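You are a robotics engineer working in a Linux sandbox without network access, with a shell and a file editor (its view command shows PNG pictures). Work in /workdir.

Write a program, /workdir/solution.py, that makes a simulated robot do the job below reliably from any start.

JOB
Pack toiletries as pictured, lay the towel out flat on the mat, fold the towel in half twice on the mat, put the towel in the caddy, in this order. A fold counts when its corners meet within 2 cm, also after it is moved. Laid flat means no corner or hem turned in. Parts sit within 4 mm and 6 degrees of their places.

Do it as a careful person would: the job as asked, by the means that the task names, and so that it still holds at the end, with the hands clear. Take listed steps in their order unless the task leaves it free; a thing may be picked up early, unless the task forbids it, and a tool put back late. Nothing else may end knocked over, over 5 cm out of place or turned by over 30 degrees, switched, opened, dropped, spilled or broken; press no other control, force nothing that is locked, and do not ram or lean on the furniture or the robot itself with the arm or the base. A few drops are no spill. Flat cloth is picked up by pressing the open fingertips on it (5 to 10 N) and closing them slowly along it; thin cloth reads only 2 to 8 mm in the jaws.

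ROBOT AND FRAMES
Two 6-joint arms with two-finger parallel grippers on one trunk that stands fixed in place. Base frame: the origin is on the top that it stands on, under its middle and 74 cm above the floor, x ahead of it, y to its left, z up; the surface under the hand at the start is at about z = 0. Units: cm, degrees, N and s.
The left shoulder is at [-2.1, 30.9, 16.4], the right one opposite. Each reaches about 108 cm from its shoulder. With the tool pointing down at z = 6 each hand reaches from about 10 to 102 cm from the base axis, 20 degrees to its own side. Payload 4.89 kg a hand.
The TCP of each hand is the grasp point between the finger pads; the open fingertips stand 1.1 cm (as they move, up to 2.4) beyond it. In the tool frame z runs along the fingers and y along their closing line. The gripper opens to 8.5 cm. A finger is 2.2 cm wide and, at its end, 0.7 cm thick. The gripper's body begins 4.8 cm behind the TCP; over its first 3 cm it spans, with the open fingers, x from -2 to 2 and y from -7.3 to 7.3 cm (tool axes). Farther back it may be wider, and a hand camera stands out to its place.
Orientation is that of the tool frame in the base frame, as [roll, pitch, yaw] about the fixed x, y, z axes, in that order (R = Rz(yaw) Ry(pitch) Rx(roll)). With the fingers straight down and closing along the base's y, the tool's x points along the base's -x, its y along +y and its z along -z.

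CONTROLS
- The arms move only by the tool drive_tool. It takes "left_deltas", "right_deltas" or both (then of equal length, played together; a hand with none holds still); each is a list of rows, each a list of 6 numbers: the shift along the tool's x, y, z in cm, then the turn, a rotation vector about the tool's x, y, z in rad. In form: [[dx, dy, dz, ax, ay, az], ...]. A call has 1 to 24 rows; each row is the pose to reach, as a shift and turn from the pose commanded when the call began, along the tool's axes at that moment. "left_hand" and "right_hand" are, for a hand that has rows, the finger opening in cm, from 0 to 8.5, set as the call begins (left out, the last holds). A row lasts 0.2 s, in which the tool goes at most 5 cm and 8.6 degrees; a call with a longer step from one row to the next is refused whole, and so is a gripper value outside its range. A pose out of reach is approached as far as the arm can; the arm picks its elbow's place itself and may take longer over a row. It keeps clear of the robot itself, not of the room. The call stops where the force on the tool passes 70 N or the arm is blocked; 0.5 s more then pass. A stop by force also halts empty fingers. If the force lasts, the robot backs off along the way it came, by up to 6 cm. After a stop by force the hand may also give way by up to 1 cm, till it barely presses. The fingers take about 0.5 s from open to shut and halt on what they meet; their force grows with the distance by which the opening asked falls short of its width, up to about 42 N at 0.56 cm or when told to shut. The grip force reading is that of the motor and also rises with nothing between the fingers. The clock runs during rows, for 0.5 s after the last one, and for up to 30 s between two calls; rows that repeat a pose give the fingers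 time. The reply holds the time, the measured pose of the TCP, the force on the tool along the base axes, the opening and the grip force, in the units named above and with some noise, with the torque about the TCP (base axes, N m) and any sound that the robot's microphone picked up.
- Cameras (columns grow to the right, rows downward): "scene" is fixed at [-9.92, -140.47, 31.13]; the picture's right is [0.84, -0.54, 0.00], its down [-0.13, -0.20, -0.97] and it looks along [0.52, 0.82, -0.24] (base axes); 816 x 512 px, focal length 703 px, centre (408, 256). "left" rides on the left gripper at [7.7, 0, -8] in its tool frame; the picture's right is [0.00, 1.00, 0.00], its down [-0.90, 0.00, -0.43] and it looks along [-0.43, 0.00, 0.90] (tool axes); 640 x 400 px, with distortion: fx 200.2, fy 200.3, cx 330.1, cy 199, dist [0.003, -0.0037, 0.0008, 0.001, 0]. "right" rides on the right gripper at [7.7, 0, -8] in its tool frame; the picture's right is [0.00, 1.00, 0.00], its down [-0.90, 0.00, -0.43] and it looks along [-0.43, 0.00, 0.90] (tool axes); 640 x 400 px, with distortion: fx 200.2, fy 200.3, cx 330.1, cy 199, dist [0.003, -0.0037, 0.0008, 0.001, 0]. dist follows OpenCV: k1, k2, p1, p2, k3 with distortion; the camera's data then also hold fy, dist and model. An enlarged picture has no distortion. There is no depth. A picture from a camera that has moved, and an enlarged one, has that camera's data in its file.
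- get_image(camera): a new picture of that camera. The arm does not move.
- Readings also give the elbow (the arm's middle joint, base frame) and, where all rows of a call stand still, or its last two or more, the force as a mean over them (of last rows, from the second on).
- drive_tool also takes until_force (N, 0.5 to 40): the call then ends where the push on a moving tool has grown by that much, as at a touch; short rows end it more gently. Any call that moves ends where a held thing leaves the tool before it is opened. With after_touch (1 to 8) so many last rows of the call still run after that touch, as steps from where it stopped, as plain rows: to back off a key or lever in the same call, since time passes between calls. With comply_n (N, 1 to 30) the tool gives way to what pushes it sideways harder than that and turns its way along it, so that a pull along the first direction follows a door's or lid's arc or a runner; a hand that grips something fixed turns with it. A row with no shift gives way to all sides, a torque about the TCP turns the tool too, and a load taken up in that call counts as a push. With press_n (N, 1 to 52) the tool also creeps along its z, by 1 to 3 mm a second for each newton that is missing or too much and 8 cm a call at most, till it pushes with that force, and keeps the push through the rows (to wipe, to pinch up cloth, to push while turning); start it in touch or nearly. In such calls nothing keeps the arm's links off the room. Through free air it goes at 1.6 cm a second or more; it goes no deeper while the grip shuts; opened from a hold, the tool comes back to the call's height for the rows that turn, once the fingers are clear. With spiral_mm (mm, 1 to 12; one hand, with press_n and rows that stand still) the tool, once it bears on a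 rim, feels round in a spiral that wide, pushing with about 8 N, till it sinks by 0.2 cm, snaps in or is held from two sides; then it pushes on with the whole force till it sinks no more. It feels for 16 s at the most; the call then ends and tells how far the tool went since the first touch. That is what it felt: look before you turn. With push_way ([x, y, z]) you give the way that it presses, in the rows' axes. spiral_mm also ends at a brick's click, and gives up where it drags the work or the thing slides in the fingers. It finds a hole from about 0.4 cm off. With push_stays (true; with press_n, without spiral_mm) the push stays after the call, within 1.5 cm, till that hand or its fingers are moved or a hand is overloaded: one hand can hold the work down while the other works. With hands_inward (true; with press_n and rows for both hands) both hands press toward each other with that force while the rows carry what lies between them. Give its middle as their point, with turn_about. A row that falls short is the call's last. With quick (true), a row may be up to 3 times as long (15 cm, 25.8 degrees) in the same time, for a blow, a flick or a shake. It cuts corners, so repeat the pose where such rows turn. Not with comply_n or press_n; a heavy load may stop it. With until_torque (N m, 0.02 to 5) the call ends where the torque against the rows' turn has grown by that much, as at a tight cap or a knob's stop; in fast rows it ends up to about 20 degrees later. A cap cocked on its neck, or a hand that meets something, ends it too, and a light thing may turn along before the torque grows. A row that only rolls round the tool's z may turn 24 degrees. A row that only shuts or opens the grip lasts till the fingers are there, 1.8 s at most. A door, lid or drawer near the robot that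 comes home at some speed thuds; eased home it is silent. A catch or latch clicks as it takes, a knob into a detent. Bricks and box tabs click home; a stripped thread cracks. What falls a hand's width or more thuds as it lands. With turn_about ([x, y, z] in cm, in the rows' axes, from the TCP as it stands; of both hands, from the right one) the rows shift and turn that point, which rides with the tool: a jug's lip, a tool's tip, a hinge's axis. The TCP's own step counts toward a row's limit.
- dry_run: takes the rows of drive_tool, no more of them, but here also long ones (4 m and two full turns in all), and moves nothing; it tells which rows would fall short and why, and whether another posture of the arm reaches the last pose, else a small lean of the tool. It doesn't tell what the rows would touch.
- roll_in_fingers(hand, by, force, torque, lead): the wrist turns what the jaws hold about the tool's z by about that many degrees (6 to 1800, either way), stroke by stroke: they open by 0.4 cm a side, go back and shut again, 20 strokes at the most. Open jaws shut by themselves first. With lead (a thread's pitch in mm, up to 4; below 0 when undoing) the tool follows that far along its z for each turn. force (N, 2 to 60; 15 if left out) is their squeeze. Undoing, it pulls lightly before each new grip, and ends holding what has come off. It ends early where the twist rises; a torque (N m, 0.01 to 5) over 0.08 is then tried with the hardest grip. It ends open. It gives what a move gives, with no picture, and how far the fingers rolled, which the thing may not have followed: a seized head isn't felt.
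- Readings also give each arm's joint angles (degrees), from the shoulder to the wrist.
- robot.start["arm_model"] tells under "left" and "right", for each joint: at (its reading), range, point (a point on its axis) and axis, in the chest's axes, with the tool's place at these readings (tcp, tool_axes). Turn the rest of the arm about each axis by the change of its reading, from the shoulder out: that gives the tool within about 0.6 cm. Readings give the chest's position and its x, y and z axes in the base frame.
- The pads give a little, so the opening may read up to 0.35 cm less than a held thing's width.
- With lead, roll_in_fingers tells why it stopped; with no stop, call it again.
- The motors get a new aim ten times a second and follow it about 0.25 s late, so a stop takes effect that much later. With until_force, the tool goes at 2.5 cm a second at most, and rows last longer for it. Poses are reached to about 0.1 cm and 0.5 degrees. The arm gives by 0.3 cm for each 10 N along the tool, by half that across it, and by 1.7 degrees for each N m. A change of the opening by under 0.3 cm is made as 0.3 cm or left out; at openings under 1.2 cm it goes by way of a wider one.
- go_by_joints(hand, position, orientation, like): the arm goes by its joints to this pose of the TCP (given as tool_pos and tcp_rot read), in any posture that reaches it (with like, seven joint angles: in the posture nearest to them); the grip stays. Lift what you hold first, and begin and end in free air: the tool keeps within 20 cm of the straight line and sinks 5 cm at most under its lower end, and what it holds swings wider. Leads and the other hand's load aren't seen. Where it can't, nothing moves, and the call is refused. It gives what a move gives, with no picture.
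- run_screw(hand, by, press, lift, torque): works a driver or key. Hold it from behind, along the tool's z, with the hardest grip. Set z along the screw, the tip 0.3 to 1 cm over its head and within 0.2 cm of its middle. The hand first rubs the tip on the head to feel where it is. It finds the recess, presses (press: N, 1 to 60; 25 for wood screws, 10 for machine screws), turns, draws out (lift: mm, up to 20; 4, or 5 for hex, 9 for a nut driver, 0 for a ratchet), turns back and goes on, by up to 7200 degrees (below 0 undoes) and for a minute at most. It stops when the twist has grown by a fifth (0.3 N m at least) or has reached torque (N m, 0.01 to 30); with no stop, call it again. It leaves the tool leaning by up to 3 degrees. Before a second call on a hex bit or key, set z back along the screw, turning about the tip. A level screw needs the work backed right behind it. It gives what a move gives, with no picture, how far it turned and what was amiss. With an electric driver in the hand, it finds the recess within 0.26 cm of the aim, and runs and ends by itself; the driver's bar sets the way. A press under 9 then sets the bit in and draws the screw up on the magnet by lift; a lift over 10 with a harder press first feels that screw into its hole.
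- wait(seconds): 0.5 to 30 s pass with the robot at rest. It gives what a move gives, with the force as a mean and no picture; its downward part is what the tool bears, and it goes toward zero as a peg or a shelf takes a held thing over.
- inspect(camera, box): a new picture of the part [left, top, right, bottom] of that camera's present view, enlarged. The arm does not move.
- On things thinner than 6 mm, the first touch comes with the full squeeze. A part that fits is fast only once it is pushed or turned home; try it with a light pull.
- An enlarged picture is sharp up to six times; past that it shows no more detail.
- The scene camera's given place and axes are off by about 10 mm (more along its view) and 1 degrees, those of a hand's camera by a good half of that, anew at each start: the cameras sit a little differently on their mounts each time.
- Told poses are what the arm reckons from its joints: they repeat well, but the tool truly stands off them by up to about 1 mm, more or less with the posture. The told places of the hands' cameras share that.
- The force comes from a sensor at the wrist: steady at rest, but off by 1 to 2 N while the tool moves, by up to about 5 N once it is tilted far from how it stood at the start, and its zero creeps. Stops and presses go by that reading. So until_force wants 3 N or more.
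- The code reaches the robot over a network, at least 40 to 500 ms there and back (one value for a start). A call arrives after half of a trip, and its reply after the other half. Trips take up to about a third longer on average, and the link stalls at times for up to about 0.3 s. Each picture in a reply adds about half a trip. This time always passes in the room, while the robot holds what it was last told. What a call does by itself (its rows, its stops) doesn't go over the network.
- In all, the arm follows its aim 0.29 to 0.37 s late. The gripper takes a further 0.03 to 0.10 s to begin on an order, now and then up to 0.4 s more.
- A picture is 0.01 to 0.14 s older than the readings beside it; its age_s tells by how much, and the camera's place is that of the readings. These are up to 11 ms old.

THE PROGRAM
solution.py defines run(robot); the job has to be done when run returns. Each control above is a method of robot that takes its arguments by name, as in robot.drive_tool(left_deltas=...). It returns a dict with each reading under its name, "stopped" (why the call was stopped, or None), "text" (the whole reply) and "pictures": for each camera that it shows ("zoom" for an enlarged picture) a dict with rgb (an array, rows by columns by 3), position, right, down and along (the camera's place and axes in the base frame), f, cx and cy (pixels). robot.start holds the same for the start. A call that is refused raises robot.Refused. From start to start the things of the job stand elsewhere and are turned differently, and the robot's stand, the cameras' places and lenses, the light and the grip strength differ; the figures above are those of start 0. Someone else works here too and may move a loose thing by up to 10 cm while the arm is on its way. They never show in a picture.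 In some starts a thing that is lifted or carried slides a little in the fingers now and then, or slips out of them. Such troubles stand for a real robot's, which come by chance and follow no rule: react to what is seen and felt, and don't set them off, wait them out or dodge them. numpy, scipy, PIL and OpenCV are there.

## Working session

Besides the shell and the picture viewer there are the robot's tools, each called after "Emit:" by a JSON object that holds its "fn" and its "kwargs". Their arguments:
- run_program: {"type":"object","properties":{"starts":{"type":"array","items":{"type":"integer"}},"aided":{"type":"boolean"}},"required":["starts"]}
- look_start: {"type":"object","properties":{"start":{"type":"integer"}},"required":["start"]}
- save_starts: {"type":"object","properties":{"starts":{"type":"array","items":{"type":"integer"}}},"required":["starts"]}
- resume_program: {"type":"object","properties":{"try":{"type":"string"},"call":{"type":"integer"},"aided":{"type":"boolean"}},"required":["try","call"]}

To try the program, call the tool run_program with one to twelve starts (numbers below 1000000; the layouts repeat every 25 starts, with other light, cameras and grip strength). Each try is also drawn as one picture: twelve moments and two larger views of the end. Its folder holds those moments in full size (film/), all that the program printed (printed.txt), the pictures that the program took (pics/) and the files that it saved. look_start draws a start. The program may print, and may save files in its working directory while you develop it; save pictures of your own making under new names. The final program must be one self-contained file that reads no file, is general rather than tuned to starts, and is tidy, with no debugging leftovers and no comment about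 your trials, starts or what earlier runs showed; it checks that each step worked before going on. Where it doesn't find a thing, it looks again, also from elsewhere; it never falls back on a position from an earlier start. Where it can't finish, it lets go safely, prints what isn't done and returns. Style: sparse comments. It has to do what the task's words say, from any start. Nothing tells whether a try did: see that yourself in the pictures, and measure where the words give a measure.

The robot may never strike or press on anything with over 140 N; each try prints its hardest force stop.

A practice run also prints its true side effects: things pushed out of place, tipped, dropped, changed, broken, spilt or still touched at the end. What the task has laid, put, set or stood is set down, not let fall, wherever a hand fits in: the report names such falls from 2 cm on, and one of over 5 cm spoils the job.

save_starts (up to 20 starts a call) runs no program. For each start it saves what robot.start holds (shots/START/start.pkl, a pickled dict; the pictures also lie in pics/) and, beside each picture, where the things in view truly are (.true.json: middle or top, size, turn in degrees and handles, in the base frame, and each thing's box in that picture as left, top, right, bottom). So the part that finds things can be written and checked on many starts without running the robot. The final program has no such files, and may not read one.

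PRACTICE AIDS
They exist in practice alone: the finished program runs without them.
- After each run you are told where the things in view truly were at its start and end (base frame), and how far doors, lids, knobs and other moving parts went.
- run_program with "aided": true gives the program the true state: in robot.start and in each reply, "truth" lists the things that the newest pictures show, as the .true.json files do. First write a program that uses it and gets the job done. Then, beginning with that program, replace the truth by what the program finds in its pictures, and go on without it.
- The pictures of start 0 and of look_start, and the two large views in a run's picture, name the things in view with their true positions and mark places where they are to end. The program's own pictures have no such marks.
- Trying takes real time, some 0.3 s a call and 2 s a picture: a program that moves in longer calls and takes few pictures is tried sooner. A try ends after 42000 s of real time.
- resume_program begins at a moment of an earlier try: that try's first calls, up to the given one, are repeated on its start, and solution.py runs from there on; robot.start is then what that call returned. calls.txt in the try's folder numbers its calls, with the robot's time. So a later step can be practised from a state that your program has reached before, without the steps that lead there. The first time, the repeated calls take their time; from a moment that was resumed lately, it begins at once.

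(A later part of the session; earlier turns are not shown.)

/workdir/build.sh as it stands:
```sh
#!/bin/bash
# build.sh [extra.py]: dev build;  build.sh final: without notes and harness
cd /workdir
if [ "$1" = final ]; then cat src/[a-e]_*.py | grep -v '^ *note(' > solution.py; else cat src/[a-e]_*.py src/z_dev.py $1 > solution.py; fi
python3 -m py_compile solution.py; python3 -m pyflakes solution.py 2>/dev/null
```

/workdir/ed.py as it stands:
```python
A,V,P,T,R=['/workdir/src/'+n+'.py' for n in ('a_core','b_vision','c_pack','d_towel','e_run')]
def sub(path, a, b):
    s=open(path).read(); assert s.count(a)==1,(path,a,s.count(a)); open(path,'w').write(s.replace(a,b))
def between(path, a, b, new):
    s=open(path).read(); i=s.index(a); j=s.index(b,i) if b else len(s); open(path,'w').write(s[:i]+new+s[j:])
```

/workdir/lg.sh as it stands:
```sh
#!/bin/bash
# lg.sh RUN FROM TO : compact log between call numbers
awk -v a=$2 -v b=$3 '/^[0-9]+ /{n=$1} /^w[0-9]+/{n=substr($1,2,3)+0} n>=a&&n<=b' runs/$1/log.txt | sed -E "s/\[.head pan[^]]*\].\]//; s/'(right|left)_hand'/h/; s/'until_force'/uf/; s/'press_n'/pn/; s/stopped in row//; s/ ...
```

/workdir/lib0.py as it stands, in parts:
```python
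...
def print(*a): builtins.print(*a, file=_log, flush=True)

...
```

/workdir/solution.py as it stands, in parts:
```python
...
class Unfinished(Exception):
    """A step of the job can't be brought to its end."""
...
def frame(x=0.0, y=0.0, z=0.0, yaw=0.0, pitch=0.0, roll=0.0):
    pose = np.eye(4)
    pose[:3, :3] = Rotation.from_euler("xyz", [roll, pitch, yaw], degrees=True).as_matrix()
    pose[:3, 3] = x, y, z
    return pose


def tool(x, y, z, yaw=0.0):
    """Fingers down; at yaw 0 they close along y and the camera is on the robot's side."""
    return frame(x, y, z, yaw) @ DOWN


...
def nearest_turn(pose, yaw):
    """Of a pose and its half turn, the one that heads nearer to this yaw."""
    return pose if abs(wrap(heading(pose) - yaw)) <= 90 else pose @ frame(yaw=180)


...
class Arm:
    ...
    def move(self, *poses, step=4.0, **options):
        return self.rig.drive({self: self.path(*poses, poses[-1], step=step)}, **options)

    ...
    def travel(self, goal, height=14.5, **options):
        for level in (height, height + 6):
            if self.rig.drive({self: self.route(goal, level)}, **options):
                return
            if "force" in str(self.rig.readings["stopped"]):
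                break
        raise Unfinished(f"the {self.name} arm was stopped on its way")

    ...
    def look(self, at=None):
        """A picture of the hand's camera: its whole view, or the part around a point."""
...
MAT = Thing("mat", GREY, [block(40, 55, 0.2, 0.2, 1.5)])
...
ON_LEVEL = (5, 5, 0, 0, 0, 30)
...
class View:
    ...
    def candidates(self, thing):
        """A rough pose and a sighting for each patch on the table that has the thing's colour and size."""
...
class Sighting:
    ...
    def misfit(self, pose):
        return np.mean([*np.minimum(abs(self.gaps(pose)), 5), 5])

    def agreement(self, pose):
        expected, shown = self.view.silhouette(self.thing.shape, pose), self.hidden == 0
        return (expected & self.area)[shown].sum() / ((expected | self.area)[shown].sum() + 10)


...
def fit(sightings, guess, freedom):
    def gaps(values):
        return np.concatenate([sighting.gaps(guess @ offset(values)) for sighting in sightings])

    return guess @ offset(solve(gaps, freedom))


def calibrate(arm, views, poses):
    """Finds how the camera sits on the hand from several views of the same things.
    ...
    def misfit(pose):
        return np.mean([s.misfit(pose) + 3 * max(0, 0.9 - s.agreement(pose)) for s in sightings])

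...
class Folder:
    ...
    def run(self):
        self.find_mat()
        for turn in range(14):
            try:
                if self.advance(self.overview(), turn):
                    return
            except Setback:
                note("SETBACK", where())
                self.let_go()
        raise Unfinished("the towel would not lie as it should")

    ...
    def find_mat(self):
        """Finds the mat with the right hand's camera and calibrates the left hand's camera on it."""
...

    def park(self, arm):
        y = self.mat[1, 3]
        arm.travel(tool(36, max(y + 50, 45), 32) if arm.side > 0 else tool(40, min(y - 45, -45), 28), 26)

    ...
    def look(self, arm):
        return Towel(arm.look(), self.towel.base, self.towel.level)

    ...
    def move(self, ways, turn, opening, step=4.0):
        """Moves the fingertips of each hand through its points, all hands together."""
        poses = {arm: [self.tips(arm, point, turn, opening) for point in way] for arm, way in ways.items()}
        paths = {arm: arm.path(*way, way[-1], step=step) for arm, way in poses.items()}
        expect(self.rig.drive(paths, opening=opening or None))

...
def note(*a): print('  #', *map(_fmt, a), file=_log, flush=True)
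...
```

```bash
cd /workdir && ./lg.sh 122_start303 8 125 150 | grep -v "look_down_on\|^w0\|^w1\| rise " | head -150
```

```text
8 find_caddy r t=107.1 p=[39.97,-30.91,21.99] r=[19.8] F=[0.3,0.1,0.3] o=4.99 g=0.1 
10 find_caddy r t=111.3 p=[48.33,-40.94,14.52] r=[90.2] F=[0.7,0.2,0.3] o=4.99 g=0.0 
 # calibrated 0.10 [ 36.05 -41.3 0. 0.26]
 # hollow soap dish 0.39
 # hollow dish lid 0.34
 # hollow soap dish 0.36
 # hollow dish lid 0.40
 # seated soap [-0.21 -0.77 0. ] [0. 0. 1.42] 0.80 0.39 [ 36.06 -41.32 0. 0.25]
 # upright soap [ 48.88 -37.52 2.63 90.15] 1.28
 # other [ 47.52 -37.91 2.02 67.74] 56.87 0.74
 # resettle soap [ 48.53 -37.83 2.67 -85.78] [6.95 2.4 4.15] 0 [ 36.55 -38.31 2.47 -89.75]
18 resettle r t=122.5 p=[47.39,-37.36,14.51] r=[145.8,12.6,85.9] F=[-1.8,-1.3,1.3] o=4.39 g=0.0 {h: 4.4} 
19 grip r t=127.4 p=[47.39,-37.32,5.44] r=[145.9,12.6,85.9] F=[-1.0,-0.8,2.5] o=4.44 g=0.1 {uf: 6} STOP row 3 (right hand): touch 
 = caddy [36.2,-41.2,1.6] -90.0 0
 = soap dish [48.9,-37.2,1.3] -89.0 0
 = pink soap [48.1,-37.4,2.9] -90.0 90
20 make_room r t=129.2 p=[47.44,-37.38,5.43] r=[145.9,12.6,85.9] F=[-2.4,-0.4,4.1] o=4.44 g=0.0 {pn: 6} 
 = soap dish [49.0,-37.3,1.3] -90.0 0
 = pink soap [48.2,-37.4,2.9] -90.0 90
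 # blocked [0.23,-0.07,0.16] [-0.83 -0.06]
 # slide [ 48.53 -37.83 2.67 -4.25] 36.10 [ 46.44 -37.99 2.67 -4.25]
22 slide r t=134.0 p=[47.48,-37.36,14.54] r=[85.5] F=[0.5,0.4,-0.2] o=0.0 g=36.0 {h: 0.0} 
23 slide r t=137.4 p=[47.38,-37.39,8.75] r=[86.0] F=[0.3,0.0,0.6] o=0.0 g=36.0 {uf: 6} 
24 slide r t=139.4 p=[47.43,-37.38,7.43] r=[86.0] F=[0.5,0.3,1.5] o=0.0 g=35.3 {uf: 4} STOP row 6 (right hand): touch 
25 slide r t=142.1 p=[44.97,-37.57,7.16] r=[86.0] F=[0.7,-0.1,0.3] o=0.0 g=35.6 {pn: 3} 
 = pink soap [48.7,-37.4,2.9] -91.0 90
 # SETBACK grip:raise Setback
 # seated soap [-0. -0.82 0. ] [ 0. 0. -0.68] 0.78 0.51 [ 36.18 -41.27 0. 0.22]
 # upright soap [ 49.61 -37.57 2.59 88.22] 1.59
 # other [ 50.01 -37.28 4.02 140.44] 102.02 0.77
 # resettle soap [ 48.84 -37.25 3.77 -91.37] [6.95 2.4 4.15] 0 [ 36.66 -38.26 2.47 -89.78]
33 resettle r t=154.2 p=[48.42,-37.8,14.49] r=[167.7,-14.2,91.8] F=[-1.2,-0.3,-0.7] o=4.44 g=0.0 {h: 4.4} 
34 grip r t=158.8 p=[48.42,-37.74,5.83] r=[167.8,-14.7,91.8] F=[-0.8,-0.4,-0.3] o=4.44 g=0.1 {uf: 6} 
35 grip r t=160.9 p=[48.43,-37.75,5.89] r=[167.8,-14.7,91.8] F=[-1.2,-0.1,2.2] o=2.59 g=43.6 {h: 1.7} 
 = soap dish [49.0,-37.3,1.2] -90.0 0
 = pink soap [48.8,-37.4,2.9] -90.0 92
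36 carry r t=165.0 p=[36.73,-38.2,8.78] r=[90.1] F=[-0.1,0.2,-1.0] o=2.52 g=40.5 
 = soap dish [49.0,-37.3,1.3] -90.0 0
 = pink soap [36.6,-38.6,5.7] -89.0 84
37 put_down r t=167.4 p=[36.67,-38.18,6.46] r=[90.1] F=[-0.1,-0.3,-0.8] o=2.44 g=38.4 {uf: 4} STOP row 8 (right hand): touch 
 = pink soap [36.6,-38.6,3.4] -89.0 87
38 put_down r t=168.7 p=[36.67,-38.19,6.45] r=[90.1] F=[0.0,0.0,0.0] o=4.04 g=0.1 {h: 4.0} 
 = pink soap [36.8,-39.0,2.5] -88.0 90
39 resettle r t=171.1 p=[36.65,-38.15,11.49] r=[90.1] F=[0.0,-0.2,-0.7] o=4.04 g=0.1 
 # SETBACK pack:raise Setback
 # seated soap [0. 0. 0.] [0. 0. 0.] 0.00 5.00 [ 36.2 -41.27 0. 0.2 ]
 # upright soap [ 37.6 -39.11 2.1 91.97] 2.53
 # other [ 37.94 -39.03 2.6 -85.06] 85.67 0.40
 # resettle soap [ 36.74 -39.07 2.69 1.98] [2.4 6.95 4.15] 0 [ 36.69 -38.27 2.47 -89.8 ]
47 resettle r t=185.8 p=[36.71,-39.1,14.53] r=[-178.1] F=[0.3,0.2,-0.2] o=8.52 g=0.1 {h: 8.5} 
48 grip r t=191.6 p=[36.69,-39.1,2.77] r=[-178.1] F=[0.2,0.0,0.3] o=8.52 g=0.1 {uf: 6} 
49 grip r t=193.1 p=[36.69,-39.11,2.8] r=[-178.1] F=[-0.3,-0.1,1.0] o=7.0 g=35.5 {h: 6.3} 
 = pink soap [36.8,-39.1,2.5] -88.0 90
50 carry r t=197.2 p=[36.65,-38.24,4.12] r=[-179.8,0.4,90.3] F=[-0.2,0.2,-0.7] o=7.0 g=34.6 
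 = pink soap [36.7,-38.3,3.8] -180.0 90
51 put_down r t=199.2 p=[36.72,-38.23,2.82] r=[-179.9,0.4,90.3] F=[0.1,0.3,0.5] o=7.0 g=34.7 {uf: 4} STOP row 6 (right hand): touch 
 = pink soap [36.7,-38.3,2.5] -180.0 90
52 put_down r t=200.5 p=[36.71,-38.23,2.81] r=[-179.8,0.4,90.3] F=[0.0,0.3,-0.1] o=8.47 g=0.1 {h: 8.5} 
53 resettle r t=202.6 p=[36.68,-38.19,7.85] r=[-179.8,0.4,90.3] F=[0.2,0.4,-0.4] o=8.47 g=0.1 
 # SETBACK pack:raise Setback
 # seated soap [0. 0. 0.] [0. 0. 0.] 0.00 5.00 [ 36.17 -41.27 0. 0.22]
 # upright soap [ 36.64 -37.52 2.18 -179.77] 2.33
 # other [ 36.64 -39.76 2.63 -2.47] 94.23 0.39
 # resettle soap [ 36.64 -38.56 2.54 -89.85] [2.4 6.95 4.15] 52 [ 36.69 -46.27 1.6 -89.78]
61 resettle r t=216.3 p=[36.67,-39.5,14.5] r=[179.9,-51.9,90.3] F=[-1.7,-1.0,-2.3] o=8.47 g=0.0 {h: 8.5} 
62 grip r t=222.2 p=[36.64,-39.44,2.67] r=[179.9,-51.9,90.3] F=[-2.3,-1.2,-1.8] o=8.47 g=0.1 {uf: 6} 
63 grip r t=223.7 p=[36.63,-39.45,2.69] r=[179.9,-51.9,90.3] F=[-1.7,-1.0,-1.9] o=7.0 g=35.3 {h: 6.3} 
 = pink soap [36.6,-38.2,2.5] -179.0 90
64 carry r t=227.8 p=[36.6,-46.15,4.79] r=[-179.8,38.0,90.0] F=[-0.2,0.7,1.5] o=7.0 g=35.2 
 = pink soap [36.6,-46.3,3.5] 180.0 179
65 put_down r t=230.0 p=[36.7,-46.17,2.85] r=[180.0,38.0,90.0] F=[0.4,0.4,3.2] o=7.0 g=34.9 {uf: 4} STOP row 7 (right hand): touch 
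 = pink soap [36.7,-46.3,1.6] 180.0 179
66 put_down r t=231.3 p=[36.7,-46.17,2.85] r=[180.0,38.0,90.0] F=[-0.2,0.5,2.3] o=8.52 g=0.0 {h: 8.5} 
 = pink soap [36.7,-46.3,1.6] 180.0 180
67 resettle r t=233.4 p=[36.68,-43.1,6.85] r=[180.0,38.0,90.0] F=[-0.2,0.0,1.7] o=8.52 g=0.2 
 # SETBACK pack:raise Setback
 # seated soap [0. 0. 0.] [0. 0. 0.] 0.00 5.00 [ 36.19 -41.26 0. 0.23]
 # upright soap [ 36.6 -46.39 0.44 179.84] 0.29
75 pick r t=248.3 p=[36.61,-46.41,14.52] r=[-180.0,-0.2,179.9] F=[0.3,0.3,0.1] o=5.8 g=0.1 {h: 5.8} 
76 pick r t=252.7 p=[36.61,-46.41,6.48] r=[-179.7,0.3,179.8] F=[-0.2,0.2,0.4] o=5.8 g=0.1 {uf: 8} 
 # close [ 36.61 -46.4 0.45 179.83] [[0.25 0.95] [0.44 0.9 ] [0.23 0.94]]
78 grip r t=255.2 p=[36.62,-46.42,4.56] r=[-180.0,0.2,179.8] F=[-0.2,0.1,1.4] o=5.8 g=0.2 {uf: 6} STOP row 3 (right hand): touch 
 = caddy [36.3,-41.2,1.6] -90.0 0
79 make_room r t=256.9 p=[36.62,-46.42,4.54] r=[-179.8,0.2,179.8] F=[-1.3,1.6,5.7] o=5.8 g=0.3 {pn: 6} 
 # blocked [-0.21,-0.03,-0.03] [0. 1.]
 # slide [ 36.61 -46.4 1.65 -0.17] 0.00 [ 36.62 -43.9 1.65 -0.17]
81 slide r t=263.0 p=[36.6,-46.44,14.37] r=[90.1] F=[0.1,0.2,0.5] o=2.4 g=0.0 {h: 2.5} 
82 slide r t=267.0 p=[36.59,-46.42,7.25] r=[-179.6,0.0,89.6] F=[-0.1,0.3,0.5] o=2.4 g=0.1 {uf: 6} 
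83 slide r t=269.3 p=[36.59,-46.41,5.23] r=[89.6] F=[0.2,-0.1,1.5] o=2.4 g=0.1 {uf: 4} STOP row 7 (right hand): touch 
84 slide r t=272.4 p=[36.69,-43.65,5.23] r=[89.6] F=[-0.3,-1.7,3.5] o=2.4 g=0.0 {pn: 3} 
 = pink soap [36.8,-43.7,1.6] 180.0 180
 # SETBACK grip:raise Setback
 = pink soap [36.7,-43.7,1.6] 180.0 180
 # seated soap [0. 0. 0.] [0. 0. 0.] 0.00 5.00 [ 36.17 -41.27 0. 0.2 ]
 # upright soap [ 36.69 -43.8 0.42 -0.42] 0.46
92 pick r t=287.5 p=[36.71,-43.81,14.46] r=[179.3] F=[0.5,-0.2,0.4] o=5.8 g=0.0 {h: 5.8} 
93 pick r t=291.8 p=[36.67,-43.8,6.43] r=[179.8] F=[0.2,0.2,0.8] o=5.8 g=0.1 {uf: 8} 
 # close [ 36.69 -43.81 0.45 -0.38] [[0.25 0.96] [0.81 0.9 ] [0.2 0.94]]
95 grip r t=294.5 p=[36.69,-43.82,3.94] r=[179.8,-0.2,179.3] F=[0.5,-0.2,0.9] o=5.8 g=0.1 {uf: 6} 
96 grip r t=296.6 p=[36.69,-43.83,3.96] r=[179.3] F=[0.0,0.0,1.0] o=4.2 g=27.1 {h: 3.5} 
 = pink soap [36.7,-43.8,1.6] 179.0 180
97 carry r t=300.9 p=[38.86,-39.26,8.03] r=[90.6] F=[-0.1,-0.2,-0.2] o=4.2 g=26.7 
 = pink soap [38.9,-39.3,5.7] 91.0 180
 # slid [0. 0. 0.] [ 36.28 -41.27 0. 0.26]
99 place r t=304.2 p=[48.97,-37.33,8.14] r=[179.5,0.0,90.1] F=[-0.1,-0.1,-0.5] o=4.2 g=26.3 
 = pink soap [49.0,-37.3,5.8] 90.0 180
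100 place r t=308.0 p=[49.02,-37.37,4.43] r=[-179.9,-0.3,90.1] F=[0.2,0.0,1.2] o=4.2 g=26.6 {uf: 5} STOP row 15 (right hand): touch 
 = pink soap [49.0,-37.4,2.0] 90.0 180
101 place r t=310.1 p=[49.06,-37.37,4.39] r=[179.9,-0.3,90.1] F=[-1.0,-0.2,10.3] o=4.2 g=26.4 {pn: 12} 
 = pink soap [49.1,-37.4,2.0] 90.0 180
 # press [ 0.09 -0.01 0.08]
102 place r t=311.9 p=[49.05,-37.37,4.39] r=[179.9,-0.3,90.1] F=[0.2,-0.3,0.6] o=4.99 g=0.1 {h: 5.0} 
 # seated soap [ 0.09 -0.07 0. ] [ 0. 0. -0.11] 0.97 2.50 [ 36.2 -41.27 0. 0.2 ]
 # upright dish lid [ 48.74 -18.81 0.45 89.93] 0.25
 # hollow dish lid 0.41
 # hollow dish lid 0.41
110 pick r t=323.9 p=[48.77,-18.81,14.5] r=[90.2] F=[0.0,0.2,0.5] o=7.51 g=0.0 {h: 7.5} 
111 pick r t=328.6 p=[48.75,-18.8,5.68] r=[89.7] F=[-0.1,0.2,0.4] o=7.51 g=0.0 {uf: 8} 
 = soap dish lid [41.9,-18.1,1.5] -88.0 0
 # close [ 48.74 -18.81 0.45 89.93] [[0.15 0.98] [0.36 0.99] [5. 0. ]]
 # SETBACK pick:expect(apart(pose,self.poses[part]) < 0.5 and sig
 # upright dish lid [ 41.86 -18.16 0.39 92.33] 0.46
 # hollow dish lid 0.30
 # hollow dish lid 0.30
118 pick r t=338.7 p=[41.85,-18.21,14.41] r=[91.9] F=[-0.1,0.3,0.3] o=7.51 g=0.0 {h: 7.5} 
119 pick r t=343.3 p=[41.85,-18.14,5.69] r=[92.4] F=[0.3,0.0,0.5] o=7.51 g=0.0 {uf: 8} 
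 # close [ 41.85 -18.15 0.36 92.36] [[0.36 0.98] [0.61 0.98] [0.36 0.99]]
121 grip r t=346.1 p=[41.91,-18.13,3.01] r=[179.7,-0.2,92.4] F=[0.3,0.0,0.8] o=7.51 g=0.0 {uf: 6} 
122 grip r t=348.2 p=[41.91,-18.13,3.03] r=[179.7,-0.2,92.4] F=[-0.5,-0.4,3.6] o=5.83 g=26.5 {h: 5.2} 
123 carry r t=353.7 p=[38.9,-39.17,7.23] r=[179.8,-0.2,90.5] F=[-0.4,0.0,0.0] o=5.83 g=25.8 
 = soap dish lid [38.9,-39.1,5.7] -90.0 0
 # slid [0. 0. 0.] [ 36.28 -41.24 0. 0.21]
125 place r t=357.0 p=[48.94,-37.41,7.27] r=[179.5,-0.3,89.9] F=[0.0,-0.2,0.1] o=5.83 g=27.0 
 = soap dish lid [49.0,-37.3,5.7] -90.0 0
```

```bash
cd /workdir && rm -rf tmp/src_122 && cp -r src tmp/src_122; ./build.sh final; grep -n "note(\|REL\|where()\|truth\|open(" solution.py; awk 'length > 120 {print FILENAME": "FNR": "length}' solution.py; wc solution.py; python3 - <<'EOF'
import ast,re,collections
src=open('/workdir/solution.py').read()
t=ast.parse(src)
names=collections.Counter()
for n in ast.walk(t):
    if isinstance(n,ast.Name): names[n.id]+=isinstance(n.ctx,ast.Load)
    if isinstance(n,ast.Attribute): names[n.attr]+=isinstance(n.ctx,ast.Load)
for n in ast.walk(t):
    if isinstance(n,(ast.FunctionDef,ast.ClassDef)) and not names[n.name] and not n.name.startswith('__'): print('unused def',n.name)
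    if isinstance(n,ast.Name) and isinstance(n.ctx,ast.Store) and not names[n.id]: print('unused name',n.id,n.lineno)
    if isinstance(n,ast.Attribute) and isinstance(n.ctx,ast.Store) and not names[n.attr]: print('unused attr',n.attr,n.lineno)
    if isinstance(n,(ast.Import,ast.ImportFrom)):
        for a in n.names:
            if not names[(a.asname or a.name).split('.')[0]]: print('unused import',a.name)
for f in ast.walk(t):
    if isinstance(f,ast.FunctionDef):
        st={n.id for n in ast.walk(f) if isinstance(n,ast.Name) and isinstance(n.ctx,ast.Store)}|{a.arg for a in f.args.args}
        ld={n.id for n in ast.walk(f) if isinstance(n,ast.Name) and isinstance(n.ctx,ast.Load)}
        u=st-ld-{'_','self'}
        if u: print(f.name,f.lineno,u)
EOF
```

```text
solution.py: 1088: 121
 1336  7191 60660 solution.py
unused name _ 623
unused name _ 804
unused name _ 1053
unused name _ 1201
unused name _ 1245
unused name _ 389
unused name _ 554
unused name _ 719
unused name _ 773
unused name _ 898
unused name _ 955
unused name _ 385
unused name _ 421
unused name _ 604
unused name _ 668
unused name _ 416
unused name _ 1212
unused name _ 660
find_mat 1024 {'gap', 'found'}
```

```bash
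cd /workdir && grep -h "left calibrated" runs/1[01]*/log.txt runs/12*/log.txt 2>/dev/null | awk '{print $4}' | sort -n | awk '{a[NR]=$1} END {print NR, a[1], a[int(NR/2)], a[int(NR*0.9)], a[NR-2], a[NR-1], a[NR]}'; sed -n 1020,1045p solution.py; sed -n 1088p solution.py
```

```text
87 0.09 0.56 0.87 1.00 1.01 1.04
        return False

    # finding

    def find_mat(self):
        """Finds the mat with the right hand's camera and calibrates the left hand's camera on it."""
        left, right = self.rig.left, self.rig.right
        for y in (min(self.packer.caddy[1, 3] + 55, 5), -30, 0, -55):
            right.travel(tool(40, y, 32), 22, opening=8.5)
            views = [right.look()]
            for rough, sighting in views[0].candidates(MAT):
                pose = fit([sighting], nearest_turn(rough @ frame(yaw=90), 0), ON_LEVEL)
                if sighting.agreement(pose) > 0.8 and sighting.misfit(pose) < 2:
                    self.mat = pose
            if self.mat is not None:
                break
        else:
            raise Unfinished("the mat was not found")
        y = self.mat[1, 3]
        self.park(right)
        for pose in (tool(42, y + 20, 16, -90), tool(41, y + 4, 26), tool(42, y + 2, 22, 70)):
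            left.travel(pose, 26)
            views.append(left.look())
        found, gap = calibrate(left, views, {MAT: self.mat})
        self.near, self.far = (left, right) if y > 2 else (right, left)

        self.move({arm: [(*place, level + 4), (*place, level + 1.2)] for arm, place in places.items()}, turn, opening, 3)
```

```bash
cd /workdir && cat > tmp/e.py <<'EOF'
from ed import *
between(T, '    def find_mat(self):', '    def park(self, arm):', '''    def find_mat(self):
        """Finds the mat with the right hand's camera; returns the view that shows it."""
        arm = self.rig.right
        for y in (min(self.packer.caddy[1, 3] + 55, 5), -30, 0, -55):
            arm.travel(tool(40, y, 32), 22, opening=8.5)
            view = arm.look()
            for rough, sighting in view.candidates(MAT):
                self.mat = fit([sighting], nearest_turn(rough @ frame(yaw=90), 0), ON_LEVEL)
                if sighting.agreement(self.mat) > 0.8 and sighting.misfit(self.mat) < 2:
                    note("mat", self.mat)
                    return view
        raise Unfinished("the mat was not found")

    def calibrate_left(self, right_view):
        arm, views = self.rig.left, [right_view]
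        self.park(self.rig.right)
        for y in self.mat[1, 3] - (0, 3):
            for pose in (tool(42, y + 20, 16, -90), tool(41, y + 4, 26), tool(42, y + 2, 22, 70)):
                arm.travel(pose, 26)
                views.append(arm.look())
            _, gap = calibrate(arm, [right_view, *views[-3:]], {MAT: self.mat})
            note("left calibrated", gap)
            if gap < 2.5:
                return
            arm.mount = np.eye(4)
        raise Unfinished("the left hand's camera did not show the mat clearly")

''')
sub(T, '''        arm, views = self.rig.left, [right_view]
        self.park(self.rig.right)
        for y in self.mat[1, 3] - (0, 3):
''', '''        arm = self.rig.left
        self.park(self.rig.right)
        for y in (self.mat[1, 3], self.mat[1, 3] - 3):
            views = [right_view]
''')
sub(T, '[right_view, *views[-3:]]', 'views')
sub(T, '''        self.find_mat()
''', '''        self.calibrate_left(self.find_mat())
        arms = (self.rig.left, self.rig.right)
        self.near, self.far = arms if self.mat[1, 3] > 2 else arms[::-1]
''')
sub(T, '''        self.move({arm: [(*place, level + 4), (*place, level + 1.2)] for arm, place in places.items()}, turn, opening, 3)
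''', '''        ways = {arm: [(*place, level + 4), (*place, level + 1.2)] for arm, place in places.items()}
        self.move(ways, turn, opening, 3)
''')
EOF
PYTHONPATH=. python3 tmp/e.py; ./build.sh final; awk 'length > 120 {print FILENAME": "FNR": "length}' solution.py; sed -n 975,1060p solution.py; cp solution.py tmp/final_123.py
```

```text
    LEANING_REACH = 9.0

    def __init__(self, rig, packer):
        self.rig, self.packer = rig, packer
        self.mat = self.towel = self.near = self.far = None

    def run(self):
        self.calibrate_left(self.find_mat())
        arms = (self.rig.left, self.rig.right)
        self.near, self.far = arms if self.mat[1, 3] > 2 else arms[::-1]
        for turn in range(14):
            try:
                if self.advance(self.overview(), turn):
                    return
            except Setback:
                self.let_go()
        raise Unfinished("the towel would not lie as it should")

    def advance(self, towel, turn):
        """Takes the step that the towel's state calls for; tells whether it is in the caddy."""
        ends, edges, tuck = towel.ends, towel.edges, towel.tuck()
        if towel.folds == 0:
            if self.slide_to(3, 1.8, 3):
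                pass
            elif ends.min() > 26.3 and edges.min() > 42.3 and tuck is None:
                self.fold_once()
            else:
                self.smooth()
        elif towel.folds == 1:
            if self.slide_to(-1.5, 4.5, 10):
                pass
            elif tuck is not None and abs(tuck) > 11:
                self.spread_corner(self.rig.left if tuck > 0 else self.rig.right)
            elif tuck is not None:
                self.turn_hem_out(towel.corners, 3 * (turn % 2))
            elif ends.max() < 15 and edges.max() < 46.3:
                self.fold_twice()
            else:
                raise Unfinished("the corners of the first fold don't meet")
        else:
            if tuck is not None or towel.bare_end() > 2.5:
                self.turn_end_out(towel.corner(-1, -1), 6.5)
            elif ends.max() < 17 and edges.max() < 25:
                return self.stow()
            else:
                raise Unfinished("the corners of the second fold don't meet")
        return False

    # finding

    def find_mat(self):
        """Finds the mat with the right hand's camera; returns the view that shows it."""
        arm = self.rig.right
        for y in (min(self.packer.caddy[1, 3] + 55, 5), -30, 0, -55):
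            arm.travel(tool(40, y, 32), 22, opening=8.5)
            view = arm.look()
            for rough, sighting in view.candidates(MAT):
                self.mat = fit([sighting], nearest_turn(rough @ frame(yaw=90), 0), ON_LEVEL)
                if sighting.agreement(self.mat) > 0.8 and sighting.misfit(self.mat) < 2:
                    return view
        raise Unfinished("the mat was not found")

    def calibrate_left(self, right_view):
        arm = self.rig.left
        self.park(self.rig.right)
        for y in (self.mat[1, 3], self.mat[1, 3] - 3):
            views = [right_view]
            for pose in (tool(42, y + 20, 16, -90), tool(41, y + 4, 26), tool(42, y + 2, 22, 70)):
                arm.travel(pose, 26)
                views.append(arm.look())
            _, gap = calibrate(arm, views, {MAT: self.mat})
            if gap < 2.5:
                return
            arm.mount = np.eye(4)
        raise Unfinished("the left hand's camera did not show the mat clearly")

    def park(self, arm):
        y = self.mat[1, 3]
        arm.travel(tool(36, max(y + 50, 45), 32) if arm.side > 0 else tool(40, min(y - 45, -45), 28), 26)

    def overview(self):
        self.park(self.far)
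        middle = self.mat @ frame(0, 4)
        for _ in range(3):
            self.near.travel(tool(np.clip(middle[0, 3] + 3, 33, 45), middle[1, 3], 28), 22, opening=8.5)
```

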